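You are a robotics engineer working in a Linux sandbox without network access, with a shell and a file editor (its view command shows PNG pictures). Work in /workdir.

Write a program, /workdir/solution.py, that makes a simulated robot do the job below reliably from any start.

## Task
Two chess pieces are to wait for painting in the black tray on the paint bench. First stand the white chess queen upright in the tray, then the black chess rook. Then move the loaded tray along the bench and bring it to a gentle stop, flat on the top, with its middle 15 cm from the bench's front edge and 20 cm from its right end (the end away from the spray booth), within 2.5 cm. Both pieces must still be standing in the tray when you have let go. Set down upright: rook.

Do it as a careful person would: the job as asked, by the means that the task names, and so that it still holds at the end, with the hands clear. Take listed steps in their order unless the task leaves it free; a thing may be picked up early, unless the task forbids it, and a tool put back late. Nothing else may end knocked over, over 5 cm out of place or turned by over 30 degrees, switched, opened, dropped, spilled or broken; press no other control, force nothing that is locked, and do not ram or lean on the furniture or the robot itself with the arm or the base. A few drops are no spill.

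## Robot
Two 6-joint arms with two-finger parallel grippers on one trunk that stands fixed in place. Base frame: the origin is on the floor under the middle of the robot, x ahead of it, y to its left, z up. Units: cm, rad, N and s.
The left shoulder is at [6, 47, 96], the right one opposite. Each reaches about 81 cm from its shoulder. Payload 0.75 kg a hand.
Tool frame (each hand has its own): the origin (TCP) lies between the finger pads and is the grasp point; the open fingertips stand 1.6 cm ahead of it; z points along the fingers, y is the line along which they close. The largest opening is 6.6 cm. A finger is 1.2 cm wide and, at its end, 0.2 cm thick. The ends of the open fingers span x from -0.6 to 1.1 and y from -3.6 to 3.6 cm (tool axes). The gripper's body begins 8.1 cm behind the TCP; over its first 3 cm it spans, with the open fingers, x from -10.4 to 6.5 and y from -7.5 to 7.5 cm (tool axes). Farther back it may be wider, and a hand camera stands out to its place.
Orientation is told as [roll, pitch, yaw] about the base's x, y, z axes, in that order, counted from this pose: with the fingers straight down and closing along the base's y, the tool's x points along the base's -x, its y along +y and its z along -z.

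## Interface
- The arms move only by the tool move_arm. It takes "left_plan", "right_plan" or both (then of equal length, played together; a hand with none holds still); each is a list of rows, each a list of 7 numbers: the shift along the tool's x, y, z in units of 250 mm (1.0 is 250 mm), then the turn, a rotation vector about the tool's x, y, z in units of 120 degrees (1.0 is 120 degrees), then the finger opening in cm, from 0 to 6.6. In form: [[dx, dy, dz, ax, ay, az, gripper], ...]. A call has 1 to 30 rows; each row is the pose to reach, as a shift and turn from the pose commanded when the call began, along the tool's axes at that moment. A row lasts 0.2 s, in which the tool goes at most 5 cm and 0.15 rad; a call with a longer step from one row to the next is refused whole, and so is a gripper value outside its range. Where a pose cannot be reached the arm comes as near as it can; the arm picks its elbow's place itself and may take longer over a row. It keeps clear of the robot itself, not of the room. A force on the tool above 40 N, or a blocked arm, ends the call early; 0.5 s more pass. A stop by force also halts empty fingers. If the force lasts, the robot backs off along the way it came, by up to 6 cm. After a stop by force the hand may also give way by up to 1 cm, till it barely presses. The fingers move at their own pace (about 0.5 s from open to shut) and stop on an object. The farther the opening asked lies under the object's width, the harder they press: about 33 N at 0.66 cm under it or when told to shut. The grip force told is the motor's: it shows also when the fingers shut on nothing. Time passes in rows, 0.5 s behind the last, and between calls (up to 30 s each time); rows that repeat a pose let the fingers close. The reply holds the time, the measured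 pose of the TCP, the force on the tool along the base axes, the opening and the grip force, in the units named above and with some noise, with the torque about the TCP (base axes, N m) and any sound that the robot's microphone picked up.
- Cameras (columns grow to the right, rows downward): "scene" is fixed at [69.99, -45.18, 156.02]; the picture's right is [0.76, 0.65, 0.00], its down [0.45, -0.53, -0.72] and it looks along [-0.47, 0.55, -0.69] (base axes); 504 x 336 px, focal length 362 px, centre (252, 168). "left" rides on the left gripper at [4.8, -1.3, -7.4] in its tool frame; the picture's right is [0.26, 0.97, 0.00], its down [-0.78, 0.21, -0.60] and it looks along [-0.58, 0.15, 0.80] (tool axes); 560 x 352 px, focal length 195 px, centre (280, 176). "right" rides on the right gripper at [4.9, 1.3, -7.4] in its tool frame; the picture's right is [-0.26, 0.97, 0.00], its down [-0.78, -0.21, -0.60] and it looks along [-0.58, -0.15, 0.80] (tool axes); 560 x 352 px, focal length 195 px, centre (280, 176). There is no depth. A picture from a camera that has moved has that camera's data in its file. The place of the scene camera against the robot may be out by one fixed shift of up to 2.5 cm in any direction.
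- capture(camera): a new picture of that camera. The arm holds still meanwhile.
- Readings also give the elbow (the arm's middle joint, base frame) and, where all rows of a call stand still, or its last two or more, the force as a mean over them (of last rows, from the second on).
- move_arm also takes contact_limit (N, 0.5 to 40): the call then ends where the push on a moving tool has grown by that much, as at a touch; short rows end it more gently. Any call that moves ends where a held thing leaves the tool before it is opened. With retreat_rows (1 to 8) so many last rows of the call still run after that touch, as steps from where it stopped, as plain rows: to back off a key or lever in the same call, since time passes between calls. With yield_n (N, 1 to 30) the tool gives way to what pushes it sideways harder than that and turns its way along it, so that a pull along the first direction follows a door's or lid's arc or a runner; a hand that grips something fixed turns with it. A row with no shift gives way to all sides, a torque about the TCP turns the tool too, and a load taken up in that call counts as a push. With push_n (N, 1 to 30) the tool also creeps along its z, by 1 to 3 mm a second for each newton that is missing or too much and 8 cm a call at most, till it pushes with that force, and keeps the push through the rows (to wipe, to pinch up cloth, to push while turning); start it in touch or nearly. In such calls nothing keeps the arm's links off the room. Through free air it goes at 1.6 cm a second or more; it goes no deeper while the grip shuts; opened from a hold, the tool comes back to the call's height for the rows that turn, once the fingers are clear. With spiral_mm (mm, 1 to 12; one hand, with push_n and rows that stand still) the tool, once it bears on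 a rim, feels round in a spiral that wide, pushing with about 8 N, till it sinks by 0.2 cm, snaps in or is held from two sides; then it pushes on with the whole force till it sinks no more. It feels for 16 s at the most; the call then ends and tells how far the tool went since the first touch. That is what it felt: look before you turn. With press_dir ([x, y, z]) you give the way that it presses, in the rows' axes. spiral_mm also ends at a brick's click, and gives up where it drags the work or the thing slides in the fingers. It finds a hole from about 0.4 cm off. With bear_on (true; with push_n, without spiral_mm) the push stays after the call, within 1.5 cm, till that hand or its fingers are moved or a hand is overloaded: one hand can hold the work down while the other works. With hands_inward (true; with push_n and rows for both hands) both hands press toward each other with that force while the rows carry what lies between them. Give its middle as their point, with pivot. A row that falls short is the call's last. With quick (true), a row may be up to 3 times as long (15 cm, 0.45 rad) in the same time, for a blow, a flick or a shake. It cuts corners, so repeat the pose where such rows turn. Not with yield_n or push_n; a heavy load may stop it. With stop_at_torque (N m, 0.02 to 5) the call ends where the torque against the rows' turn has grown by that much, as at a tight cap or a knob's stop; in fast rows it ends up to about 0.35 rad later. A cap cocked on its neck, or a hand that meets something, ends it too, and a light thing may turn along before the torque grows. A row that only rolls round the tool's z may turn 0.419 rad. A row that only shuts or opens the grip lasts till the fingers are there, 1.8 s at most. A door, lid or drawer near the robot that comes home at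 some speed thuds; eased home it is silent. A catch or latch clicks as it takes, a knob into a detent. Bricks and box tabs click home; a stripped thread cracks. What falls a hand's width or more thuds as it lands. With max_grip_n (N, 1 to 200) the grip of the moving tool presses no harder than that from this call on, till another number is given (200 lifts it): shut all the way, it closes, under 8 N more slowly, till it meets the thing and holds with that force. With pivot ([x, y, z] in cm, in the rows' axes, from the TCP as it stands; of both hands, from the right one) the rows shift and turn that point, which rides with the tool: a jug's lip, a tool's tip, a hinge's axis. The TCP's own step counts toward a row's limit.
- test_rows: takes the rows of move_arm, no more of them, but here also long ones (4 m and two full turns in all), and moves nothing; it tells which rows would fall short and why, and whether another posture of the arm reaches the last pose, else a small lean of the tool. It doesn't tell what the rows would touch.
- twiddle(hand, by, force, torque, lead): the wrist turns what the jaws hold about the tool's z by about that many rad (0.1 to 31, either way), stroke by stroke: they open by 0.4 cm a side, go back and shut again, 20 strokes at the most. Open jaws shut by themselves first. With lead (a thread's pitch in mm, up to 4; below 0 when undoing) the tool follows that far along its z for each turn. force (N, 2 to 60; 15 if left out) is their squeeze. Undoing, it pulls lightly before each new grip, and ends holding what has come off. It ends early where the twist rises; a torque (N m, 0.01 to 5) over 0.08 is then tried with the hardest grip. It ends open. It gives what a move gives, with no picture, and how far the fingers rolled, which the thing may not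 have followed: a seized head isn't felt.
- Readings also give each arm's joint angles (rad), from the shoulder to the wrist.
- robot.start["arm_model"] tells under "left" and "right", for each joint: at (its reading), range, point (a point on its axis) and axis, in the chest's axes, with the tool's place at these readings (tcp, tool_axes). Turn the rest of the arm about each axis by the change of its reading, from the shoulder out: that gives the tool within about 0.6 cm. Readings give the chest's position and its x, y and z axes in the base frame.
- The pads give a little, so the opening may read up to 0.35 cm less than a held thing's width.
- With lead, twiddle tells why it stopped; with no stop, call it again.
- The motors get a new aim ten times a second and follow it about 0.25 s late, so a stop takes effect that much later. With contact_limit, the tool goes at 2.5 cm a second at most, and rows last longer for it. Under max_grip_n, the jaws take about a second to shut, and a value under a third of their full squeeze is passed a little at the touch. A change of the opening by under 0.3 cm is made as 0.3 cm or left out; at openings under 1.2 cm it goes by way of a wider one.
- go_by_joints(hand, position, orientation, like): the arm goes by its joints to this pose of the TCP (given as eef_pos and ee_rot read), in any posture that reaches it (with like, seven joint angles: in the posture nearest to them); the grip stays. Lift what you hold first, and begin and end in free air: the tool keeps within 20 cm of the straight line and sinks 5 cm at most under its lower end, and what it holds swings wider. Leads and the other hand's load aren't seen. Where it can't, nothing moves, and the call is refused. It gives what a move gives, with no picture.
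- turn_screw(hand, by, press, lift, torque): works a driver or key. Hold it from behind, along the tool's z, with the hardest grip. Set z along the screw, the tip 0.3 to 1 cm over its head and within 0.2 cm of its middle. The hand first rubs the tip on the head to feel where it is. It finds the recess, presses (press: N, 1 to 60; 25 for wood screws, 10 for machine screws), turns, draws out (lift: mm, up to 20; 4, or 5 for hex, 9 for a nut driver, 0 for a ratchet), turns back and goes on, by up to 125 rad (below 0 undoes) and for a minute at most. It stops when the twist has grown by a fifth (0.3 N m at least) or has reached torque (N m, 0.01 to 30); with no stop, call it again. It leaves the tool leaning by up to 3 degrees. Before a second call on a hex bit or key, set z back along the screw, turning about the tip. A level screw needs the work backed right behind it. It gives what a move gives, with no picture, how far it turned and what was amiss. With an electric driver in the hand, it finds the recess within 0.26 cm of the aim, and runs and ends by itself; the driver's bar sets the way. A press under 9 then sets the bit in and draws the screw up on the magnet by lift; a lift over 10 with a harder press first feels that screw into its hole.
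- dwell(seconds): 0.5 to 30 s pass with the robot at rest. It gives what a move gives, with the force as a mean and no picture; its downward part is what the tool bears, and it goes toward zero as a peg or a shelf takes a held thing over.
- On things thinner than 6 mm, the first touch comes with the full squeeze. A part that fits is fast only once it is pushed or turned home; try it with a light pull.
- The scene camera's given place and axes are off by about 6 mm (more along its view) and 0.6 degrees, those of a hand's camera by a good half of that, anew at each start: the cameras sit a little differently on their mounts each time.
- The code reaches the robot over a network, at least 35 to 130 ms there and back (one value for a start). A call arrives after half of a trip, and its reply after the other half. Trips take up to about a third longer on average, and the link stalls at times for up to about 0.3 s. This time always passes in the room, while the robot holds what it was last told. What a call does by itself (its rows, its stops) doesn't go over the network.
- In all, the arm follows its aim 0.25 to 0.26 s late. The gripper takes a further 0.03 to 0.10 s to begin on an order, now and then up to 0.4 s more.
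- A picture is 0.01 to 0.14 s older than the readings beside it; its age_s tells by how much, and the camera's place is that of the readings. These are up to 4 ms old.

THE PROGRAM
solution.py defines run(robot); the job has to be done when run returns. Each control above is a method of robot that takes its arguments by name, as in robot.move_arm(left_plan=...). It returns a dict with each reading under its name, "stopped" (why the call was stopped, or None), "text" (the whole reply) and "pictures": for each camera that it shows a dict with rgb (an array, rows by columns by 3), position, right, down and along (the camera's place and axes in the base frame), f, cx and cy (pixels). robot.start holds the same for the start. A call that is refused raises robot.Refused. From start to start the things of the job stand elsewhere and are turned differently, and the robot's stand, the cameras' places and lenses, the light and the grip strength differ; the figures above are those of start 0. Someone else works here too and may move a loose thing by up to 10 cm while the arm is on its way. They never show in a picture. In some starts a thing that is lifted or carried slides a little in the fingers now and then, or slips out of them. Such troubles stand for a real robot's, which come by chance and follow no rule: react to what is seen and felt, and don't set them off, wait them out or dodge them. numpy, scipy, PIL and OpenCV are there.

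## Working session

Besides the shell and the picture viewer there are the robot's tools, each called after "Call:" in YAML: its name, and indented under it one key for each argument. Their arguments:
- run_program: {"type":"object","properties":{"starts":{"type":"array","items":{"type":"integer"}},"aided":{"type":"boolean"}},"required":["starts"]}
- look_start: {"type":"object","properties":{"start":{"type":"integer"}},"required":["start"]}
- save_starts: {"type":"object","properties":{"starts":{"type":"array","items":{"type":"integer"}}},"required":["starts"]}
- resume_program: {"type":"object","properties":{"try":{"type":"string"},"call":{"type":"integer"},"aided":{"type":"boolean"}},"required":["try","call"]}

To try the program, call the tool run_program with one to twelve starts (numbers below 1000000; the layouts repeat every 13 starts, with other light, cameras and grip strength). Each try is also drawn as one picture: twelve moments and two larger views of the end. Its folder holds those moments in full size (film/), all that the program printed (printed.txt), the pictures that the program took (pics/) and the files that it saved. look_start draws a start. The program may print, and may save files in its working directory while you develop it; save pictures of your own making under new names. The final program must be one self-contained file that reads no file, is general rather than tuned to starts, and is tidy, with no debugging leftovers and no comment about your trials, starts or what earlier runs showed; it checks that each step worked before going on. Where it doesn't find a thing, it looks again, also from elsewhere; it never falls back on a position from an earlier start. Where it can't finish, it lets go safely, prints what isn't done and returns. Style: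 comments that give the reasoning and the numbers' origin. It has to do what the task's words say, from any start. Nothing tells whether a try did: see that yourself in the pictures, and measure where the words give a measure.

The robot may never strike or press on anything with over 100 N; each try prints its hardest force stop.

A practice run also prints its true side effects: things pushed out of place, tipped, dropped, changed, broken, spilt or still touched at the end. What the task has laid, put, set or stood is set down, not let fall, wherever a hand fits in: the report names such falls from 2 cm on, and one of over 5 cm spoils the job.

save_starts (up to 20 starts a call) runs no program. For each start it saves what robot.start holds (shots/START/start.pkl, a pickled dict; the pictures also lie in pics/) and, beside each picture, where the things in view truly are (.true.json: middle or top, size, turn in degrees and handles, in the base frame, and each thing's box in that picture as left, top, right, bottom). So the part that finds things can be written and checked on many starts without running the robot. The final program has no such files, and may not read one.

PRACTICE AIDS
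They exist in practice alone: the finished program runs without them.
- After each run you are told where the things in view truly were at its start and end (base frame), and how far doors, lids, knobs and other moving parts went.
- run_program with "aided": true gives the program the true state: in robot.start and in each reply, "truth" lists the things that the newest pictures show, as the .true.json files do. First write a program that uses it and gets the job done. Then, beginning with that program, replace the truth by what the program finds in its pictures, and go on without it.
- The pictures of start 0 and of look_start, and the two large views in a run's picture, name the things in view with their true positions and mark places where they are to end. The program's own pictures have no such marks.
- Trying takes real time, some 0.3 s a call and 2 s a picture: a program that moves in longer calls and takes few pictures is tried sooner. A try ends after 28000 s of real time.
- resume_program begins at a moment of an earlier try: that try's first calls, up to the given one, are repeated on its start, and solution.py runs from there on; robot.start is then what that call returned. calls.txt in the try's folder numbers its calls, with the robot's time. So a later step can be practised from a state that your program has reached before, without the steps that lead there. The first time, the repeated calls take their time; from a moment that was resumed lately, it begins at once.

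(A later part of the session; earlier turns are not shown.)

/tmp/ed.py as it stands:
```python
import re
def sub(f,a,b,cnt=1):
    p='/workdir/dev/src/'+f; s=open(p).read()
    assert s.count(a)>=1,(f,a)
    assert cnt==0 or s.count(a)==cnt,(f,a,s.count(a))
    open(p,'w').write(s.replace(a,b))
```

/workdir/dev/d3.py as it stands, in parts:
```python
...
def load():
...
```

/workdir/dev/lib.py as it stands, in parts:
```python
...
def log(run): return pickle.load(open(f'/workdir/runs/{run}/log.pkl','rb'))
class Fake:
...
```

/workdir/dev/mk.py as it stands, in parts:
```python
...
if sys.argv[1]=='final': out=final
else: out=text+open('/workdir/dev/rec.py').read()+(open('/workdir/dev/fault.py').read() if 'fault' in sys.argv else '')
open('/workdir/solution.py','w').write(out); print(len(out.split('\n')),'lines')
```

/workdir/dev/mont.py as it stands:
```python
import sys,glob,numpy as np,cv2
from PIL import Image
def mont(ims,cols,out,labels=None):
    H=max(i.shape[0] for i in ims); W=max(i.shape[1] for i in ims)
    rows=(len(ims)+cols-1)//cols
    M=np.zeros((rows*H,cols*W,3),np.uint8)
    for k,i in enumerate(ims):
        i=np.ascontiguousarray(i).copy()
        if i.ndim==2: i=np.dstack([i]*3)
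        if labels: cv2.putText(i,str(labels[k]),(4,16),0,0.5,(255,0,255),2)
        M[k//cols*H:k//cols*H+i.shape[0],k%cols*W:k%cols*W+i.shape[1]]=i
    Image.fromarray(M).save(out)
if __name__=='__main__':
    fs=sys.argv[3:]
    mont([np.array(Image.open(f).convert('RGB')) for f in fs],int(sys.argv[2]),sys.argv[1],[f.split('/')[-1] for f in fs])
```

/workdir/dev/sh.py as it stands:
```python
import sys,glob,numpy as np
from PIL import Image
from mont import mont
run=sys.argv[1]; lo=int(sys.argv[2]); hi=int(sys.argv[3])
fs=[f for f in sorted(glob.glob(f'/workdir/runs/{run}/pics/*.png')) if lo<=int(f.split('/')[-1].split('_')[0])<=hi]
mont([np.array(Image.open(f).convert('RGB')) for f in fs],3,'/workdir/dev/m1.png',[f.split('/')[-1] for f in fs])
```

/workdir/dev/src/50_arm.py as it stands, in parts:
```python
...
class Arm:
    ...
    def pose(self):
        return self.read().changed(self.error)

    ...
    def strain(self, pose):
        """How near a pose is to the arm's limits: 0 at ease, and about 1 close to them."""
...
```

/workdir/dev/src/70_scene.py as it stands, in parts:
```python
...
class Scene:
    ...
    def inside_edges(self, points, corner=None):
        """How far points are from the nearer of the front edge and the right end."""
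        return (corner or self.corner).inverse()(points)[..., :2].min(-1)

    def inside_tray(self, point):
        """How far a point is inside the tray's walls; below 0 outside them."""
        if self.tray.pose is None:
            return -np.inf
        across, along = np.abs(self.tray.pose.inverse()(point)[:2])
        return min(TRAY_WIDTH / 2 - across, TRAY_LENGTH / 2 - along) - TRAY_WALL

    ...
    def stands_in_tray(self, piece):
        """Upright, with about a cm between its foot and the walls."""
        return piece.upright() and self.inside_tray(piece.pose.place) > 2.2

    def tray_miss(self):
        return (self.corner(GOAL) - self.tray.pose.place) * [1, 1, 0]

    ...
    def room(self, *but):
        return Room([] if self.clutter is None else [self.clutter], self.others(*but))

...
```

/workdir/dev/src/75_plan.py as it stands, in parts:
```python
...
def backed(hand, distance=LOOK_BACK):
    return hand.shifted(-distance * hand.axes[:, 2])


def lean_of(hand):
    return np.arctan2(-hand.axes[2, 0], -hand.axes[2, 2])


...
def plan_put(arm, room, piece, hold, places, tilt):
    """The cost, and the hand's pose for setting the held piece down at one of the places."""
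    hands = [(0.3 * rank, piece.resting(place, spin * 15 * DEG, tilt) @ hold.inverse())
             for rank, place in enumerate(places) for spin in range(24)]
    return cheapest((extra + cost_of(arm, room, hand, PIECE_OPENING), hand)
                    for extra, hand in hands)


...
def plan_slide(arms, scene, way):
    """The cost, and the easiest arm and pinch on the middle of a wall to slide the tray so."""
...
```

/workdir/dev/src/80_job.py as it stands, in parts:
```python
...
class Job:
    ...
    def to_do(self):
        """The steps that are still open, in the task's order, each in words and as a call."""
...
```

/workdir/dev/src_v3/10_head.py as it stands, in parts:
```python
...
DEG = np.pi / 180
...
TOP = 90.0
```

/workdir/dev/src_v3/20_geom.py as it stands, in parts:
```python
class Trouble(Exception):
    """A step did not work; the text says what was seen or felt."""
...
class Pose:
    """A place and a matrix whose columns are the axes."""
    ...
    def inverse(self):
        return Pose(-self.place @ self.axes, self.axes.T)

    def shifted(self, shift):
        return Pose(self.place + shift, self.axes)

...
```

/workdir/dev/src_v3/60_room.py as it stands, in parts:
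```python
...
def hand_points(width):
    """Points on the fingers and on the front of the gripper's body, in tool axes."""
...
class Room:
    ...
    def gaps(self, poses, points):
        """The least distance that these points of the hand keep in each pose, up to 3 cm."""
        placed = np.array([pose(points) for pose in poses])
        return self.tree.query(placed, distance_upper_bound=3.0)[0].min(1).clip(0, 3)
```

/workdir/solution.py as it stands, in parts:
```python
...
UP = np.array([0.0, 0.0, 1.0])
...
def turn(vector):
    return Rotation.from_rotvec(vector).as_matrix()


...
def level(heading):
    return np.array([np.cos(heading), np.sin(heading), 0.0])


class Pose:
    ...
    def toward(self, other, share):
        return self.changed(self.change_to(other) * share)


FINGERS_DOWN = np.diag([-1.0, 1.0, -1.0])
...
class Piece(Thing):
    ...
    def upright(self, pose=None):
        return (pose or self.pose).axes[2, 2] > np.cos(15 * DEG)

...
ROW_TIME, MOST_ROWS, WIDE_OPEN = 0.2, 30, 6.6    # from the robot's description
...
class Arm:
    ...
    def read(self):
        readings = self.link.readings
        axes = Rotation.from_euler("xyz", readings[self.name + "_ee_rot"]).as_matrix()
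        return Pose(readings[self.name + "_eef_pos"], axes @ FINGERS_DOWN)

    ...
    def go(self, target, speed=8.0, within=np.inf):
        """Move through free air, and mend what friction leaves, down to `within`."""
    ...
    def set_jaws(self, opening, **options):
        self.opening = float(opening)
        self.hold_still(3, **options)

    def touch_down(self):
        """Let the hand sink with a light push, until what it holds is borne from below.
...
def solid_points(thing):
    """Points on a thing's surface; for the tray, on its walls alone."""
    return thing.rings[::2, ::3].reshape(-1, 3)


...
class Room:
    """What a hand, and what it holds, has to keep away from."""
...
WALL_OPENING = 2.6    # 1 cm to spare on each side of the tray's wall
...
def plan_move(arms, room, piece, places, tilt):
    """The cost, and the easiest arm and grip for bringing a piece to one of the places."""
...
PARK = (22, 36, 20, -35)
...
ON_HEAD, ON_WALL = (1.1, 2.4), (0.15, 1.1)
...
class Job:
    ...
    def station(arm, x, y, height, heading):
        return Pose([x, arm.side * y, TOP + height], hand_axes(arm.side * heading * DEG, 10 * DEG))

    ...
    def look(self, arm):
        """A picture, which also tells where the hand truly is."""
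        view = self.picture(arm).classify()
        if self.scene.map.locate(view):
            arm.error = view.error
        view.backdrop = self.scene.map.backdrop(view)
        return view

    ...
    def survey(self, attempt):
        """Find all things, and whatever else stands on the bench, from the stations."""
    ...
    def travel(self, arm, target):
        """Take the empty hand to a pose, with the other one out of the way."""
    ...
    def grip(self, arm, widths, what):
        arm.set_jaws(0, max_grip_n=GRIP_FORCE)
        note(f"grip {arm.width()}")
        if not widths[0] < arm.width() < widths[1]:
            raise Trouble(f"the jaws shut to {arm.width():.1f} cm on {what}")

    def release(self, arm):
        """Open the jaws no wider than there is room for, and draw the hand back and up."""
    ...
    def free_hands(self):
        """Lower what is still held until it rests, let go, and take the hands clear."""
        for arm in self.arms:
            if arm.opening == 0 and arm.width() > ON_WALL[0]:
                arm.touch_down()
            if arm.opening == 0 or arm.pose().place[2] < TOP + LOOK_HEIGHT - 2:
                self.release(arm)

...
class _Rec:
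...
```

```bash
cd /workdir/dev; python c20.py 020; python ev2.py 020; cat c20.py; grep -v "look \|glance" ../runs/020_start106/notes.txt | tail -14; ls ../runs/020_start106 ../runs/020_start106/film; cat t_slide.py | head -50
```

```text
020_start100 [105]slide q[-0.5 -0. ]
020_start101 [103]slide q[ 1.1 -0. ] [103]slide r[0.3 0.2]
020_start102 [98]slide q[ 1.1 -0.2] [98]slide r[0.6 0.3]
020_start105 [105]slide r[-0.1  0.5]
020_start106 [81]slide q[-0.5  0.2] [81]slide r[0.  0.5] [90]free r[ 1.4 -2.8]
020_start109 [77]slide r[-0.2  0.4]
020_start47 [75]slide q[ 0.4 -0.1]
020_start100 121 [50]  rook [36.5 -6.7 92.3]->[ 32.2 -10.5  92.3] hand 9 t118.6
020_start101 119 [49]  rook [52.6  3.6 92.3]->[44.3  2.7 92.3] hand 9 t114.2
020_start102 135 [47]  rook [45.7 -5.7 92.3]->[38.6 -2.7 92.3] hand 8 t114.1; [78]  rook slid [ 0.4 -0.4  0.2]
020_start103 117 
020_start104 94 
020_start105 121 
020_start106 97 [90]  rook [39.1 -6.5 92.7]->[40.3 -9.4 92.7] hand 12 t209.6
020_start107 94 
020_start108 166 [72]  rook [63.  -6.3 92.3]->[55.5 -5.  92.3] hand 7 t166.3; [73]  rook [55.5 -5.  92.3]->[53.9 -4.7 92.3] hand 7 t168.4
020_start109 93 
020_start110 92 
020_start47 91 
import sys,glob,pickle,numpy as np
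np.set_printoptions(precision=1,suppress=True)
for d in sorted(sum((glob.glob(f'/workdir/runs/{p}*') for p in sys.argv[1:]),[])):
    L=pickle.load(open(d+'/log.pkl','rb')); last={}; ev=[]; w={'left':6.6,'right':6.6}
    for i,(n,k,r) in enumerate(L):
        if n!='move_arm': continue
        a='left' if 'left_plan' in k else 'right'; T={t['name']:t for t in r.get('truth',[])}
        kind='push' if 'push_n' in k else 'shut' if 'max_grip_n' in k else 'open' if r[a+'_width']>w[a]+.5 else 'slide' if r[a+'_width']<1.1 else 'carry' if r[a+'_width']<2.4 else 'free'
        w[a]=r[a+'_width']
        if 'resin vat' not in T: continue
        t=T['resin vat']; y=np.radians(t['yaw']-90); Rm=np.array([[np.cos(y),np.sin(y)],[-np.sin(y),np.cos(y)]])
        for nm in('printed queen','printed rook'):
            if nm not in T: continue
            rel=Rm@(np.array(T[nm]['centre'])-t['centre'])[:2]; inside=abs(rel[0])<5 and abs(rel[1])<7.5 and T[nm]['centre'][2]<93.9
            if inside and nm in last and np.linalg.norm(rel-last[nm])>0.35: ev.append(f'[{i}]{kind} {nm[8]}{rel-last[nm]}')
            if inside: last[nm]=rel
            else: last.pop(nm,None)
    if ev: print(d.split('/')[-1],' '.join(ev))
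[63] touch [ 0.12  0.02 -0.54] F [0.6, 0.82, 6.84] w 1.63
[64] touch [ 0.04 -0.01 -0.01] F [0.74, 1.41, 8.19] w 1.63
[64] down at [0.11 0.03 0.15]
[74] follow tray [-0.13  0.06] 0.50 shown 2.42
[74] follow queen [-0.01 -0.01] 0.81 shown 2.81
[74] follow rook [-0.15  0.14] 0.72 shown 2.84
[74] slide left way [  5.28 -33.12   0.  ] cost 1.90 lean 35 head -3 at [-0.39  7.68  3.02]
[80] grip 0.61
[80] at pinch [0.03 0.03 0.06]
[81] slid [-0.02  0.08 -0.75] F [-9.0, 22.6, 0.0] w 0.63
[82] touch [ 0.05 -0.28 -0.02] F [-4.69, 12.64, 6.11] w 0.63
[93] follow tray [-0.66  0.26] 0.62 shown 2.24
[93] follow queen [-1.42  0.59] 0.83 shown 3.00
[93] follow rook [ 1.3 -2.3] 0.50 shown 2.02
../runs/020_start106:
calls.txt
film
film.png
log.pkl
notes.txt
pics
printed.txt
solution.py

../runs/020_start106/film:
00_0s.png
01_12s.png
02_25s.png
03_40s.png
04_78s.png
05_93s.png
06_120s.png
07_137s.png
08_154s.png
09_174s.png
10_201s.png
11_223s.png

import pickle,types
def note(t): pass
np.set_printoptions(precision=1,suppress=True)
def run(robot):
    L=pickle.load(open('/workdir/runs/%s/log.pkl'%RUN,'rb'))
    link=Link(types.SimpleNamespace(start=L[0][2])); arms=[Arm(link,n) for n in('left','right')]
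    link.robot=robot; link.readings=robot.start
    arm=min(arms,key=lambda a:a.width()); arm.opening=0.0
    def rel():
        T={t['name']:t for t in link.readings['truth']}
        if any(n not in T for n in('resin vat','printed queen','printed rook')):
            T={t['name']:t for t in robot.capture(camera='scene')['truth']}
        t=T['resin vat']; y=np.radians(t['yaw']-90); Rm=np.array([[np.cos(y),np.sin(y)],[-np.sin(y),np.cos(y)]])
        return np.array([Rm@(np.array(T[n]['centre'])-t['centre'])[:2] for n in('printed queen','printed rook')]).ravel(),t['centre'],t['tilt'],t['yaw'],T['printed queen']['tilt']
    arm.hold_still(2); home=arm.pose(); way=np.array(WAY)
    for name,speed,lift,push in VARIANTS:
        for end in(home.shifted(way),home):
            a=rel(); opt=dict(push_n=push,press_dir=(-UP@arm.pose().axes).tolist()) if push else {}
            if lift: arm.go(arm.pose().shifted(lift*UP),2)
            st=arm.glide(end.shifted(lift*UP),speed,**opt); b=rel(); F=link.readings[arm.name+'_force']
            arm.touch_down(); c=rel()
            print(name,b[0]-a[0],b[1:],'then',np.abs(c[0]-b[0]).max().round(1),F,st or '')
```

View /workdir/runs/020_start106/film.png

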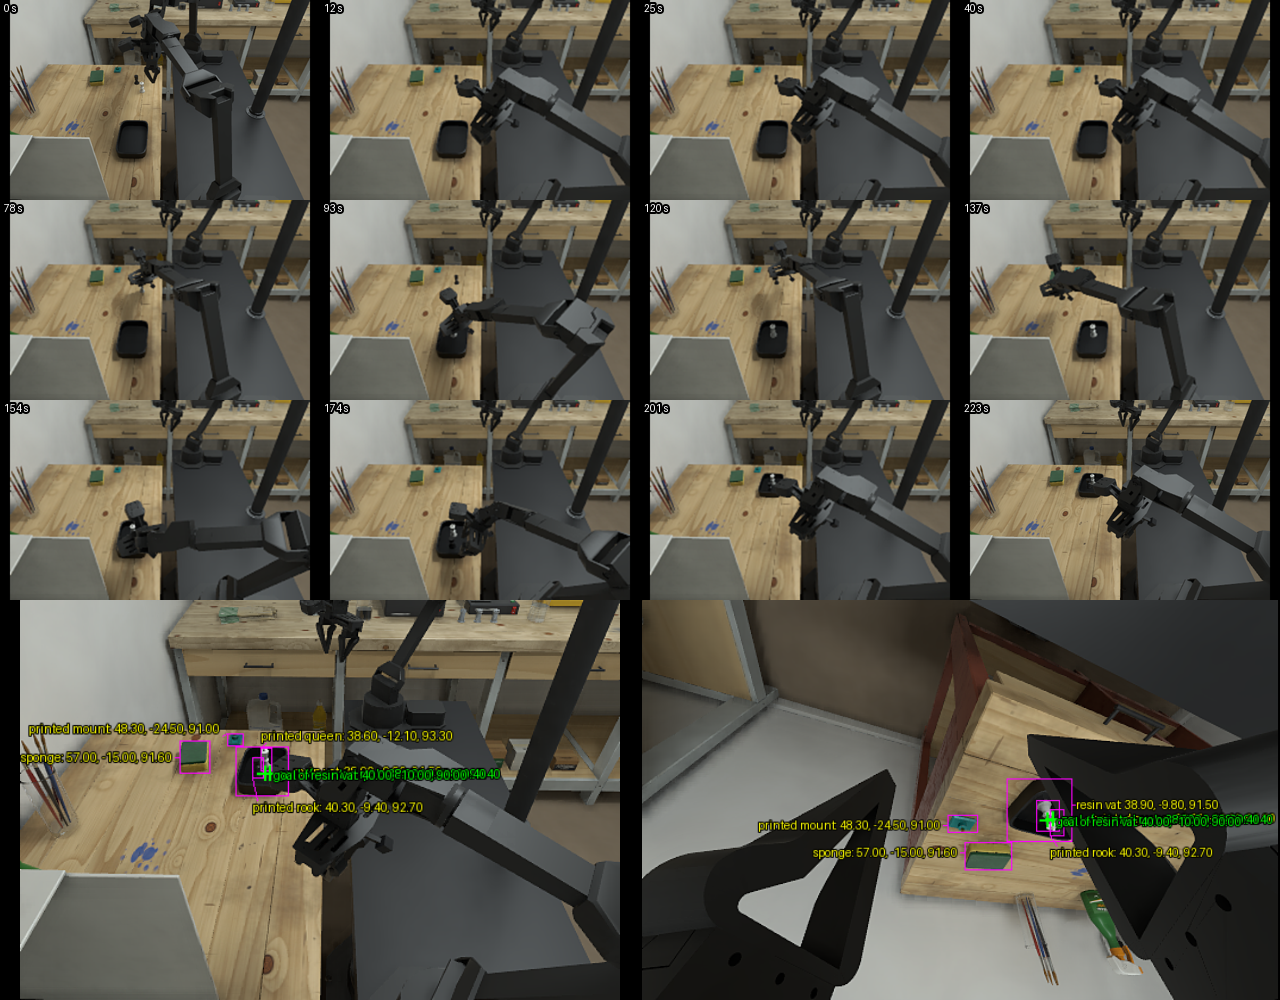

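```bash
cd /workdir/dev; cat > d7.py <<'E'
import glob,re,sys,numpy as np,collections
np.set_printoptions(linewidth=200,suppress=True,precision=2)
M=collections.defaultdict(list)
for d in sorted(sum((glob.glob(f'/workdir/runs/{p}*') for p in sys.argv[1:]),[])):
    r=d.split('/')[-1]
    if r=='019_start47': continue
    for l in open(d+'/notes.txt'):
        m=re.match(r'\[(\d+)\] (follow|find|glance) (\w+) .* (-?[\d.]+) shown ([\d.]+)',l)
        if m and not(m[2]=='glance' and float(m[5])<.5): M[m[2]+' '+m[3]+(' single' if m[2]=='follow' and float(m[5])<=1 else '')].append((float(m[4]),r[4:].replace('start',''),int(m[1])))
        m=re.match(r'\[(\d+)\] look \w+ agree (\d+) (\w+)',l)
        if m: M['agree '+m[3]].append((int(m[2]),r[4:].replace('start',''),int(m[1])))
        m=re.match(r'\[(\d+)\] at (pick|pinch) \[(.*?)\]',l)
        if m: M['miss '+m[2]].append((-round(float(np.linalg.norm(np.fromstring(m[3],sep=' '))),2),r[4:].replace('start',''),int(m[1])))
        m=re.match(r'\[(\d+)\] down at \[(.*?)\]',l)
        if m: M['down'].append((-round(float(np.abs(np.fromstring(m[2],sep=' ')).max()),2),r[4:].replace('start',''),int(m[1])))
        m=re.match(r'\[(\d+)\] grip (.*)',l)
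        if m: M['grip '+('wall' if float(m[2])<1.1 else 'head')].append((float(m[2]),r[4:].replace('start',''),int(m[1])))
for k in sorted(M):
    v=sorted(M[k]); print(k,len(v),'med',v[len(v)//2][0],'max',v[-1][0],' '.join(f'{a}({b}:{c})' for a,b,c in v[:11 if 'follow rook' in k else 5]))
E
python d7.py 019 020
```

```text
agree True 298 med 103 max 241 14(100:77) 16(104:52) 19(107:29) 21(103:54) 23(108:101)
agree d 56 med 92 max 226 17(46:53) 17(51:55) 18(46:99) 19(52:57) 20(38:55)
down 56 med -0.21 max -0.05 -0.37(38:110) -0.36(46:60) -0.35(103:61) -0.34(38:62) -0.34(46:109)
find queen 23 med 0.85 max 0.9 0.69(47:24) 0.78(48:24) 0.8(52:24) 0.81(103:24) 0.81(106:24)
find rook 29 med 0.8 max 0.85 0.72(43:24) 0.72(46:24) 0.73(103:24) 0.73(108:24) 0.74(104:24)
find tray 23 med 0.78 max 0.89 0.63(106:24) 0.63(41:24) 0.64(48:24) 0.65(100:24) 0.7(109:24)
follow queen 81 med 0.86 max 0.96 0.59(47:87) 0.72(100:71) 0.72(41:75) 0.73(41:47) 0.74(107:71)
follow queen single 50 med 0.84 max 0.93 0.6(105:29) 0.6(110:30) 0.64(40:29) 0.65(47:29) 0.7(47:27)
follow rook 64 med 0.75 max 0.86 0.0(100:71) 0.0(102:69) 0.01(101:70) 0.01(38:96) 0.02(46:93) 0.04(108:96) 0.5(106:93) 0.5(47:87) 0.57(102:111) 0.58(101:115) 0.62(46:119)
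follow rook single 68 med 0.73 max 0.82 0.0(100:52) 0.0(101:51) 0.0(102:49) 0.02(38:76) 0.02(46:74) 0.03(108:74) 0.51(105:56) 0.51(40:53) 0.57(103:54) 0.6(38:55) 0.61(46:53)
follow tray 79 med 0.65 max 0.88 0.5(106:74) 0.52(41:75) 0.52(46:119) 0.56(41:47) 0.57(106:47)
glance queen 56 med 0.86 max 0.99 0.69(40:82) 0.72(107:58) 0.73(102:79) 0.74(49:60) 0.74(51:85)
glance rook 47 med 0.78 max 0.91 0.53(46:142) 0.6(41:78) 0.65(37:73) 0.65(50:74) 0.66(101:29)
glance tray 13 med 0.72 max 0.88 0.63(101:74) 0.67(43:125) 0.69(108:147) 0.71(100:102) 0.71(102:115)
grip head 56 med 1.7 max 1.87 1.6(49:55) 1.6(50:52) 1.62(102:30) 1.62(102:76) 1.63(106:54)
grip wall 26 med 0.6 max 0.62 0.38(50:95) 0.39(102:118) 0.39(46:176) 0.57(52:82) 0.58(105:104)
miss pick 56 med -0.18 max -0.02 -0.52(52:57) -0.36(110:52) -0.34(46:53) -0.33(104:52) -0.31(103:54)
miss pinch 26 med -0.23 max -0.07 -0.4(52:82) -0.37(102:118) -0.37(37:75) -0.36(101:102) -0.35(108:149)
```

```bash
cd /workdir/dev; python - <<'E'
import pickle,numpy as np
np.set_printoptions(precision=1,suppress=True,linewidth=200)
L=pickle.load(open('/workdir/runs/020_start106/log.pkl','rb'))
for i in list(range(47,56))+list(range(80,97)):
    n,k,r=L[i]; T={t['name']:t for t in r.get('truth',[])}; rk=T.get('printed rook')
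    if n=='capture': print(i,n,k,rk and (rk['centre'],rk['tilt'],rk['yaw'])); continue
    a='left' if 'left_plan' in k else 'right'
    print(i,a,r['t'],np.array(r[a+'_eef_pos']),np.degrees(r[a+'_ee_rot']),r[a+'_width'],rk and (rk['centre'],rk['tilt'],rk['yaw']),r.get('sound'))
E
ls ../runs/020_start106/pics | tail -8; python sh.py 020_start106 105 200
```

```text
47 capture {'camera': 'left'} ([36.8, -13.1, 92.3], 0, -138.0)
48 left 120.4 [34.3 -8.5 99.1] [ -1.5 -43.9 -59.6] 6.59 ([36.8, -13.1, 92.3], 0, -138.0) None
49 left 122.0 [34.4 -8.6 99.1] [ -1.3 -44.2 -59.8] 4.6 ([36.8, -13.1, 92.3], 0, -138.0) None
50 capture {'camera': 'left'} ([36.8, -13.1, 92.3], 0, -138.0)
51 left 124.5 [ 37.1 -12.6  94.4] [ -0.1 -44.3 -60.3] 4.6 ([36.8, -13.1, 92.3], 0, -138.0) None
52 left 125.5 [ 37.  -12.8  94.5] [ -1.1 -44.2 -59.5] 4.6 ([36.8, -13.1, 92.3], 0, -138.0) None
53 capture {'camera': 'left'} ([36.8, -13.1, 92.3], 0, -138.0)
54 left 128.3 [ 37.1 -13.   94.6] [ -1.3 -44.5 -59.6] 1.63 ([36.8, -13.1, 92.3], 0, -138.0) None
55 left 130.1 [ 37.2 -12.9  98.4] [ -1.1 -44.  -59.7] 1.63 ([36.9, -13.1, 96.1], 0, -138.0) None
80 left 182.6 [34.1 31.5 93.2] [ -0.6 -34.   -2. ] 0.61 ([34.5, 26.3, 92.7], 0, -138.0) None
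81 left 189.1 [39.4 -1.6 92.4] [  0.4 -34.1  -2.4] 0.63 ([39.4, -6.2, 92.7], 0, -143.0) None
82 left 191.4 [39.4 -1.8 92.4] [  0.1 -34.7  -2.4] 0.63 ([39.4, -6.4, 92.7], 0, -143.0) None
83 left 193.3 [39.4 -1.8 92.4] [  0.2 -34.7  -2.7] 2.62 ([39.4, -6.5, 92.7], 0, -143.0) None
84 left 195.3 [35.2 -2.1 97.2] [  0.2 -34.4  -3.3] 2.62 ([39.1, -6.5, 92.7], 0, -142.0) None
85 capture {'camera': 'left'} ([39.1, -6.5, 92.7], 0, -142.0)
86 left 196.8 [35.2 -1.9 99.8] [  0.8 -34.2  -3.5] 2.62 ([39.1, -6.5, 92.7], 0, -142.0) None
87 left 201.4 [ 21.9  36.9 110.6] [ -1.4  -9.8 -34.9] 2.62 ([39.1, -6.5, 92.7], 0, -142.0) None
88 right 205.0 [ 36.9 -10.3 101.8] [ -2.1 -11.8  -1.4] 6.59 ([39.1, -6.5, 92.7], 0, -142.0) None
89 capture {'camera': 'right'} ([39.1, -6.5, 92.7], 0, -142.0)
90 right 209.6 [ 37.6 -13.2 102.3] [  0.8 -12.1  46.9] 6.59 ([40.3, -9.4, 92.7], 0, -151.0) None
91 capture {'camera': 'right'} ([40.3, -9.4, 92.7], 0, -151.0)
92 right 214.6 [ 40.4 -13.9 102.3] [  2.8 -14.7  97.3] 6.59 ([40.3, -9.4, 92.7], 0, -151.0) None
93 capture {'camera': 'right'} ([40.3, -9.4, 92.7], 0, -151.0)
94 right 221.0 [ 21.9 -36.5 110.6] [ 1.  -8.4 36.2] 6.59 ([40.3, -9.4, 92.7], 0, -151.0) None
95 left 222.1 [ 22.4  36.6 110.4] [ -0.7  -9.2 -35.5] 2.62 ([40.3, -9.4, 92.7], 0, -151.0) None
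96 right 223.2 [ 21.9 -36.3 110.4] [ 1.  -7.8 36.1] 6.59 ([40.3, -9.4, 92.7], 0, -151.0) None
105_left.json
105_left.png
110_right.json
110_right.png
112_right.json
112_right.png
115_right.json
115_right.png
```

View /workdir/dev/m1.png

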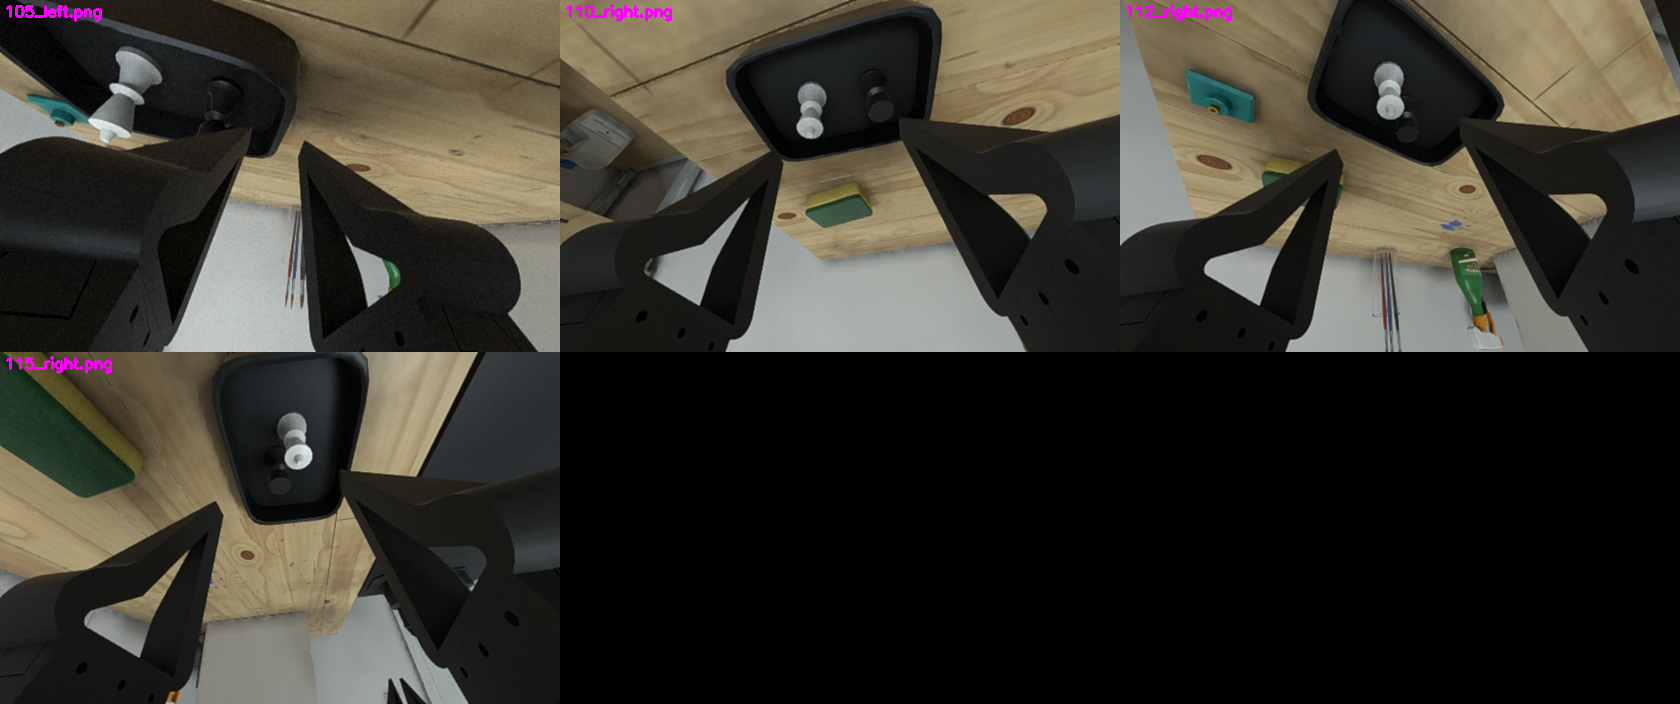

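```bash
cd /workdir/dev; python - <<'E'
import json,glob,numpy as np
for s in range(13):
    f=glob.glob(f'/workdir/shots/{s}/pics/*scene*.true.json')
    T={}
    for g in glob.glob(f'/workdir/shots/{s}/pics/*.true.json'):
        j=json.load(open(g)); j=j if isinstance(j,list) else j.get('things',j)
        for t in j: T[t['name']]=t
    b=T['paint bench front top']; c=np.array(b.get('centre') or b.get('top'))[:2]+[-14.5,-37.5]
    print(s,c,*[f"{n[-5:]} {np.round(np.array(T[n]['centre'][:2]),1)} rel {np.round(np.array(T[n]['centre'][:2])-c,1)}" for n in('resin vat','printed queen','printed rook','printed mount') if n in T])
print({k:(v.get('centre'),v.get('size')) for k,v in T.items()}, c)
E
```

```text
0 [ 24. -25.] n vat [45.9 12.9] rel [21.9 37.9] queen [25.6 10.1] rel [ 1.6 35.1]  rook [ 42.1 -10.7] rel [18.1 14.3] mount [ 40.5 -19.5] rel [16.5  5.5]
1 [ 29. -25.] n vat [48.9 18.6] rel [19.9 43.6] queen [53.9  1.7] rel [24.9 26.7]  rook [ 49.7 -12.8] rel [20.7 12.2] mount [ 55.  -19.5] rel [26.   5.5]
2 [ 24. -30.] n vat [34.5 23.3] rel [10.5 53.3] queen [33.5 -6.6] rel [ 9.5 23.4]  rook [ 36.8 -13.1] rel [12.8 16.9] mount [ 48.3 -24.5] rel [24.3  5.5]
3 [ 29. -25.] n vat [48.2 10.3] rel [19.2 35.3] queen [41.1 -1.9] rel [12.1 23.1]  rook [41.6 -8.3] rel [12.6 16.7] mount [ 55.  -19.5] rel [26.   5.5]
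4 [ 34. -30.] n vat [49.6 12.4] rel [15.6 42.4] queen [ 50.4 -11.2] rel [16.4 18.8]  rook [63.  -6.3] rel [29.  23.7] mount [ 60.2 -24.5] rel [26.2  5.5]
5 [ 24. -20.] n vat [38.4 18.6] rel [14.4 38.6] queen [48.4  9.4] rel [24.4 29.4]  rook [41.8  1.8] rel [17.8 21.8] mount [ 52.4 -14.5] rel [28.4  5.5]
6 [ 24. -20.] n vat [35.9 32.6] rel [11.9 52.6] queen [46.5  1. ] rel [22.5 21. ]  rook [41.6  0.7] rel [17.6 20.7] mount [ 50.5 -14.5] rel [26.5  5.5]
7 [ 24. -20.] n vat [39.9 34.1] rel [15.9 54.1] queen [51.1  6.6] rel [27.1 26.6]  rook [ 43.7 -16. ] rel [19.7  4. ] mount [ 50.3 -14.5] rel [26.3  5.5]
8 [ 34. -25.] n vat [55.4 13.9] rel [21.4 38.9] queen [37.2 -3. ] rel [ 3.2 22. ]  rook [35.9  1.8] rel [ 1.9 26.8] mount [ 48.7 -19.5] rel [14.7  5.5]
9 [ 24. -25.] n vat [35.2 17.2] rel [11.2 42.2] queen [42.6 -2.3] rel [18.6 22.7]  rook [36.5 -6.7] rel [12.5 18.3] mount [ 48.3 -19.5] rel [24.3  5.5]
10 [ 24. -25.] n vat [50.8 16.5] rel [26.8 41.5] queen [45.2 -3.1] rel [21.2 21.9]  rook [52.6  3.6] rel [28.6 28.6] mount [ 52.  -19.5] rel [28.   5.5]
11 [ 29. -25.] n vat [57.1 13.7] rel [28.1 38.7] queen [40.1 -2.9] rel [11.1 22.1]  rook [45.7 -5.7] rel [16.7 19.3] mount [ 56.1 -19.5] rel [27.1  5.5]
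12 [ 29. -20.] n vat [41.2 20.6] rel [12.2 40.6] queen [57.7 13.5] rel [28.7 33.5]  rook [ 46.5 -15.7] rel [17.5  4.3] mount [ 56.1 -14.5] rel [27.1  5.5]
{'printed queen': ([57.7, 13.5, 92.9], [2.6, 2.5, 5.8]), 'vat': (None, [10.9, 7.5]), 'printed rook': ([46.5, -15.7, 92.3], [2.6, 2.5, 4.6]), 'resin vat': ([41.2, 20.6, 91.5], [16.0, 11.0, 3.0]), 'paint bench front top': (None, [65.0, 27.0]), 'printed mount': ([56.1, -14.5, 91.0], [5.0, 3.6, 2.0]), 'paint bench second drawer': ([50.0, 12.3, 76.8], None), 'sponge': ([62.0, -5.0, 91.6], None)} [ 29. -20.]
```

```bash
cd /workdir/dev; cat > mc.py <<'E'
from lib import *
import lib; lib.note=lambda t:None
L=log('020_start100')
def box(c,s):
    g=np.stack(np.meshgrid(*[np.arange(-a/2,a/2+.01,.5) for a in s[:2]],np.arange(0.5,s[2]+.1,.75),indexing='ij'),-1).reshape(-1,3); return g+[c[0],c[1],TOP]
def layout(seed):
    rng=np.random.default_rng(seed)
    while True:
        f=rng.choice([24,29,34]); r=rng.choice([-20,-25,-30])
        tray=np.array([f+rng.uniform(8,29),r+rng.uniform(34,56)]); mount=np.array([f+rng.uniform(14,29),r+5.5]); sponge=np.array([f+33,r+15])
        P=[np.array([f+rng.uniform(1.6,29),r+rng.uniform(4,36)]) for _ in range(2)]
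        def gap(p,c,h): return np.linalg.norm((np.abs(p-c)-h).clip(0))-1.3
        if all(gap(p,tray,[5.5,8])>2 and gap(p,mount,[1.8,2.5])>2 and gap(p,sponge,[3,4.5])>2 for p in P) and np.linalg.norm(P[0]-P[1])>4.6 and np.linalg.norm(tray-[6,47])<64: return f,r,tray,P,mount,sponge
class J(Job):
    def move_piece(s,piece,arm,pick,places,tilt=0.):
        planned=pick.inverse()@piece.pose; c,put=plan_put(arm,s.scene.room(piece),piece,planned,places,tilt)
        s.out.append((piece.name[0],arm.name[0],round(lean_of(pick)/DEG),round(max(arm.strain(pick),arm.strain(put)),2),round(float(s.scene.room(piece).gaps([pick,backed(pick,3)],hand_points(4.6)).min()),1)))
        piece.pose=Pose((put@planned).place)
    def slide_tray(s):
        sc=s.scene
        for share in (1,.75,.5,.25):
            way=sc.tray_miss()*share; cost,(arm,pinch)=plan_slide(s.arms,sc,way)
            if cost<np.inf: break
        else: raise Trouble('no hand can get at the tray')
        s.out.append(('t',arm.name[0],round(lean_of(pinch)/DEG),round(max(arm.strain(pinch),arm.strain(pinch.shifted(way))),2),share))
        for t in sc.things: t.pose=t.pose.shifted(way)
if __name__=='__main__':
  for seed in range(int(sys.argv[1]),int(sys.argv[2])):
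    f,r,tray,P,mount,sponge=layout(seed); j=J(Fake(L)); j.out=[]; sc=j.scene
    sc.corner=Pose([f,r,TOP]); sc.tray.pose=Pose([*tray,TOP]); sc.queen.pose=Pose([*P[0],TOP]); sc.rook.pose=Pose([*P[1],TOP])
    sc.clutter=np.vstack([box(mount,(3.6,5,2)),box(sponge,(6,9,3.2))]); res='ok'
    try:
        for _ in range(12):
            st=j.to_do()
            if not st: break
            st[0][1]()
        else: res='LOOP'
    except Trouble as t: res='FAIL '+str(t)
    print(seed,res,f,r,tray.round(0),P[0].round(0),P[1].round(0),' '.join('%s%s%d/%.2f/%.1f'%o for o in j.out),flush=True)
E
(OMP_NUM_THREADS=1 timeout 560 python mc.py 0 100 >/tmp/mca.txt 2>&1 & OMP_NUM_THREADS=1 timeout 560 python mc.py 100 200 > /tmp/mcb.txt 2>&1; wait); cat /tmp/mca.txt /tmp/mcb.txt > /tmp/mc.txt; wc -l /tmp/mc.txt; grep -v " ok " /tmp/mc.txt; echo; grep -E "/(1\.[0-9][0-9]|0\.[89][0-9])/|/0\.[0-9]( |$)" /tmp/mc.txt | head -50
```

```text
200 /tmp/mc.txt

4 ok 34 -30 [53. 25.] [ 52. -14.] [ 58. -20.] qr35/0.08/3.0 ql35/0.08/3.0 rr35/0.08/3.0 rl35/0.50/3.0 tl45/0.98/1.0
5 ok 34 -30 [59. 15.] [ 37. -14.] [ 47. -25.] ql45/0.54/3.0 rr35/0.39/2.5 rl35/0.40/3.0 tl45/0.98/1.0
6 ok 29 -25 [44. 17.] [58. -1.] [ 49. -10.] ql45/0.95/3.0 rr25/0.07/3.0 rl25/0.31/3.0 tl35/0.62/1.0
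8 ok 34 -20 [63. 21.] [59. -3.] [48. -4.] qr45/0.89/2.0 ql35/0.28/3.0 rl45/0.30/3.0 tl35/0.54/1.0
13 ok 29 -30 [49. 16.] [ 51. -16.] [33.  5.] qr25/0.07/3.0 ql25/0.08/3.0 rl25/0.33/3.0 tl35/0.88/1.0
17 ok 34 -30 [45. 16.] [ 41. -14.] [47. -6.] qr35/0.27/3.0 ql35/0.08/3.0 rl45/0.41/3.0 tl45/0.98/1.0
24 ok 34 -30 [59. 20.] [ 61. -25.] [58. -7.] qr35/0.09/3.0 ql35/0.08/3.0 rr45/0.09/3.0 rl35/0.45/3.0 tl45/0.98/1.0
27 ok 24 -30 [39.  7.] [51. -1.] [ 26. -20.] qr35/0.46/3.0 rr35/0.89/3.0 tr35/0.69/1.0
28 ok 29 -30 [56. 21.] [ 32. -15.] [55.  4.] ql45/0.45/3.0 rl35/0.45/2.6 tl35/0.88/1.0
31 ok 34 -30 [48. 17.] [ 55. -19.] [ 47. -23.] qr35/0.08/3.0 ql35/0.10/3.0 rr35/0.08/3.0 rl35/0.36/3.0 tl45/0.98/1.0
34 ok 34 -30 [44. 13.] [ 38. -16.] [54. -6.] qr45/0.65/3.0 rr35/0.17/3.0 rl35/0.28/2.8 tr45/0.94/1.0
39 ok 29 -30 [51. 21.] [ 36. -19.] [ 37. -11.] qr25/0.07/3.0 ql25/0.07/3.0 rl35/0.57/3.0 tl35/0.88/1.0
40 ok 29 -30 [52. 25.] [50.  4.] [ 44. -15.] ql35/0.02/3.0 rr25/0.07/3.0 rl25/0.45/3.0 tl35/0.88/1.0
41 ok 29 -30 [53.  7.] [ 54. -15.] [45. -7.] qr45/0.81/2.8 rl45/0.29/2.8 tl35/0.88/1.0
50 ok 34 -30 [60. 16.] [42. -5.] [37. -8.] ql35/0.27/1.6 rl35/0.41/3.0 tl45/0.98/1.0
70 ok 29 -25 [52. 16.] [51. -6.] [ 36. -21.] ql45/0.83/3.0 rr25/0.07/3.0 rl25/0.35/3.0 tl35/0.62/1.0
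73 ok 34 -30 [49. 22.] [ 61. -26.] [ 40. -24.] qr35/0.08/3.0 ql35/0.08/3.0 rr35/0.08/3.0 rl35/0.43/3.0 tl45/0.98/1.0
76 ok 29 -30 [58. 19.] [ 33. -16.] [46.  5.] ql45/0.62/3.0 rl25/0.41/3.0 tl35/0.88/1.0
83 ok 34 -20 [43. 28.] [45. -8.] [60. -3.] ql45/0.40/3.0 rr45/0.82/1.6 rl35/0.50/3.0 tl35/0.54/1.0
84 ok 29 -30 [56. 20.] [37. -2.] [ 48. -17.] ql25/0.02/3.0 rr25/0.07/3.0 rl25/0.42/3.0 tl35/0.88/1.0
88 ok 29 -20 [38. 22.] [47. -9.] [54. -7.] ql45/0.87/3.0 rr35/0.12/2.3 rl25/0.33/3.0 tl25/0.56/1.0
93 ok 29 -30 [38. 26.] [35. -4.] [54.  4.] ql25/0.10/3.0 rl35/0.43/3.0 tl35/0.88/1.0
96 ok 34 -30 [57. 16.] [50. -4.] [38.  5.] ql45/0.41/3.0 rl25/0.38/3.0 tl45/0.98/1.0
98 ok 34 -25 [45. 10.] [ 38. -17.] [62. -2.] qr45/0.31/3.0 rl62/0.82/1.1 tl35/0.58/1.0
100 ok 34 -30 [53. 21.] [63.  5.] [ 46. -16.] ql55/0.46/1.0 rr35/0.10/3.0 rl35/0.44/3.0 tl45/0.98/1.0
104 ok 34 -30 [57.  9.] [46. -2.] [ 56. -13.] ql35/0.18/3.0 rr35/0.08/3.0 rl35/0.87/3.0 tl45/0.98/1.0
106 ok 34 -30 [50. 15.] [ 37. -18.] [ 47. -23.] qr35/0.08/3.0 ql35/0.10/3.0 rr35/0.08/3.0 rl35/0.35/3.0 tl45/0.98/1.0
107 ok 34 -30 [61. 23.] [44. -8.] [ 39. -12.] ql45/0.16/2.1 rl45/0.33/3.0 tl45/0.98/1.0
109 ok 34 -30 [45. 14.] [ 51. -23.] [54. -2.] qr35/0.08/3.0 ql35/0.12/3.0 rl45/0.46/2.3 tl45/0.98/1.0
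110 ok 29 -30 [48. 20.] [37.  2.] [32. -4.] ql25/0.12/3.0 rl25/0.37/3.0 tl35/0.88/1.0
111 ok 29 -30 [56. 10.] [ 37. -12.] [ 55. -20.] ql45/0.12/3.0 rr25/0.07/2.9 rl35/0.32/3.0 tl35/0.88/1.0
115 ok 29 -30 [50. 16.] [ 31. -22.] [ 48. -13.] qr25/0.07/3.0 ql25/0.09/3.0 rr25/0.07/3.0 rl25/0.33/3.0 tl35/0.88/1.0
122 ok 34 -30 [46. 12.] [ 58. -10.] [ 57. -24.] qr45/0.75/3.0 rr25/0.12/3.0 rl35/0.28/2.8 tl45/0.98/1.0
123 ok 34 -30 [61. 15.] [ 58. -19.] [56. -6.] qr35/0.08/3.0 ql35/0.08/3.0 rr35/0.46/3.0 rl35/0.83/3.0 tl45/0.98/1.0
124 ok 34 -30 [59. 25.] [54.  4.] [40. -7.] ql35/0.37/3.0 rl35/0.51/3.0 tl45/0.98/1.0
131 ok 29 -25 [50. 21.] [33. 11.] [55. -3.] ql25/0.08/3.0 rl45/0.80/3.0 tl35/0.62/1.0
134 ok 34 -30 [53. 16.] [44. -1.] [56. -5.] ql35/0.12/3.0 rr45/0.08/3.0 rl35/0.37/3.0 tl45/0.98/1.0
137 ok 29 -30 [43. 13.] [ 43. -11.] [ 46. -15.] ql45/0.66/3.0 rr25/0.08/3.0 rl25/0.25/2.7 tl35/0.88/1.0
146 ok 34 -30 [50. 13.] [ 60. -21.] [39. -3.] qr35/0.06/3.0 ql35/0.13/2.8 rl25/0.31/3.0 tl45/0.98/1.0
149 ok 34 -30 [52. 23.] [62. -2.] [ 39. -19.] ql62/0.75/3.0 rr35/0.08/3.0 rl35/0.46/3.0 tl45/0.98/1.0
153 ok 24 -30 [32. 25.] [28.  1.] [36.  1.] ql25/0.06/3.0 rl25/0.33/3.0 tl25/0.82/1.0
158 ok 29 -30 [53. 17.] [51.  6.] [40.  6.] ql35/0.41/2.1 rl25/0.37/3.0 tl35/0.88/1.0
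163 ok 29 -30 [38. 16.] [ 37. -10.] [ 41. -23.] ql35/0.54/3.0 rr25/0.07/3.0 rl25/0.24/3.0 tl35/0.88/1.0
165 ok 34 -30 [62. 18.] [54. -9.] [57.  2.] qr35/0.08/3.0 ql35/0.08/3.0 rl45/0.59/2.5 tl45/0.98/1.0
170 ok 34 -30 [62. 23.] [41.  5.] [ 36. -24.] ql35/0.07/3.0 rr35/0.10/3.0 rl35/0.49/3.0 tl45/0.98/1.0
174 ok 29 -30 [54. 24.] [34. -9.] [57.  3.] ql35/0.05/3.0 rl45/0.41/2.6 tl35/0.88/1.0
179 ok 34 -30 [62. 25.] [ 56. -21.] [44.  2.] qr25/0.03/3.0 ql35/0.59/3.0 rl35/0.52/3.0 tl45/0.98/1.0
183 ok 34 -30 [61. 19.] [57. -2.] [ 59. -14.] qr45/0.44/3.0 ql35/0.14/3.0 rr35/0.21/2.9 rl35/0.45/3.0 tl45/0.98/1.0
194 ok 29 -30 [46. 25.] [40. -6.] [39.  1.] ql35/0.07/3.0 rl25/0.44/3.0 tl35/0.88/1.0
197 ok 34 -30 [58. 22.] [44.  2.] [ 63. -25.] ql35/0.06/3.0 rr35/0.08/3.0 rl35/0.47/3.0 tl45/0.98/1.0
```

```bash
cd /workdir/dev; python - <<'E'
exec(open('/tmp/ed.py').read())
sub('70_scene.py','''        """Upright, with about a cm between its foot and the walls."""
        return piece.upright() and self.inside_tray(piece.pose.place) > 2.2
''','''        """Upright, with its foot (1.3 cm in radius) within the walls, give or take 0.3 cm."""
        return piece.upright() and self.inside_tray(piece.pose.place) > 1.0
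''')
E
cat > shuffle.py <<'E'


# ---- dev only: rearrange the things at random, then run the job from scratch
_recorded=run
def run(robot):
    global _rec
    _rec=_Rec(robot); rng=np.random.default_rng()
    j=Job(robot); j.survey(0); sc=j.scene; home=[Pose([31,17,111],FINGERS_DOWN),Pose([26.5,-12,111],FINGERS_DOWN)]
    def edge(lo,hi): return lo+(hi-lo)*rng.beta(.5,.5)
    clut=Room([sc.clutter],[]).tree
    for _ in range(3000):
        tray=Pose(sc.corner([edge(8,29),edge(34,56),0]),turn(rng.choice([0,rng.uniform(-30,30)])*DEG*UP))
        if np.linalg.norm(tray.place[:2]-[6,47])>63: continue
        P=[sc.corner([edge(2.2,29),edge(3.5,36),0])]
        P.append(P[0]+level(rng.uniform(0,7))*rng.uniform(4.6,6) if rng.random()<.35 else sc.corner([edge(2.2,29),edge(3.5,36),0])); rng.shuffle(P)
        way=cKDTree(np.vstack([sc.tray.pose.toward(tray,s)(solid_points(sc.tray)) for s in np.linspace(0,1,12)]))
        if any(sc.inside_edges(p)<2.2 or way.query(p+UP)[0]<3.2 or sc.inside_tray(p)>0 or np.abs(tray.inverse()(p)[:2]/[5.5,8]).max()<1 or clut.query(p+UP)[0]<3.3 for p in P): continue
        if np.linalg.norm(P[0]-P[1])<4.6 or np.linalg.norm(P[0]-sc.rook.pose.place)<4.6: continue
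        if all(plan_move(j.arms,sc.room(pc),pc,[p],0.)[0]<np.inf for pc,p in zip((sc.queen,sc.rook),P)): break
    for pc,p in zip((sc.queen,sc.rook),P):
        for _ in range(2):
            try:
                c,plan=plan_move(j.arms,sc.room(pc),pc,[p],0.)
                if plan: j.move_piece(pc,*plan,[p])
                break
            except Trouble as t: print('(shuffle:',t,')'); j.free_hands(); j.survey(0)
    way=(tray.place-sc.tray.pose.place)*[1,1,0]; c,(arm,pinch)=plan_slide(j.arms,sc,way)
    if c<np.inf:
        j.travel(arm,backed(pinch)); arm.set_jaws(WALL_OPENING); j.look(arm); arm.go(pinch,5,.25); j.grip(arm,ON_WALL,'wall')
        end=tray@sc.tray.pose.inverse()@pinch
        if arm.strain(end)>1: end=pinch.shifted(way)
        arm.go(end,6); arm.touch_down(); sc.tray.pose=end@pinch.inverse()@sc.tray.pose; j.release(arm)
    for a in j.arms: j.travel(a,j.station(a,*PARK)); a.set_jaws(WIDE_OPEN)
    for a,h in zip(j.arms,home): a.go(h,12)
    start={**robot.start,**j.link.readings,'pictures':{n:robot.capture(camera=n)['pictures'][n] for n in('left','right')}}
    T={t['name']:t for t in robot.capture(camera='scene').get('truth',[])}
    print('shuffled',*[f"{n[-5:]} {T[n]['centre']} {T[n]['tilt']}" for n in('printed queen','printed rook','resin vat') if n in T],T.get('resin vat',{}).get('yaw'))
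    open('notes.txt','w').close()
    class Second:
        Refused=robot.Refused
        def __getattr__(s,n): return getattr(robot,n)
    r=Second(); r.start=start; _recorded(r)
E
sed -i "s#+(open('/workdir/dev/fault.py').read() if 'fault' in sys.argv else '')#+''.join(open(f'/workdir/dev/{n}.py').read() for n in sys.argv[2:])#" mk.py; python mk.py dev shuffle; tail -3 ../solution.py
```

```text
1674 lines
        Refused=robot.Refused
        def __getattr__(s,n): return getattr(robot,n)
    r=Second(); r.start=start; _recorded(r)
```

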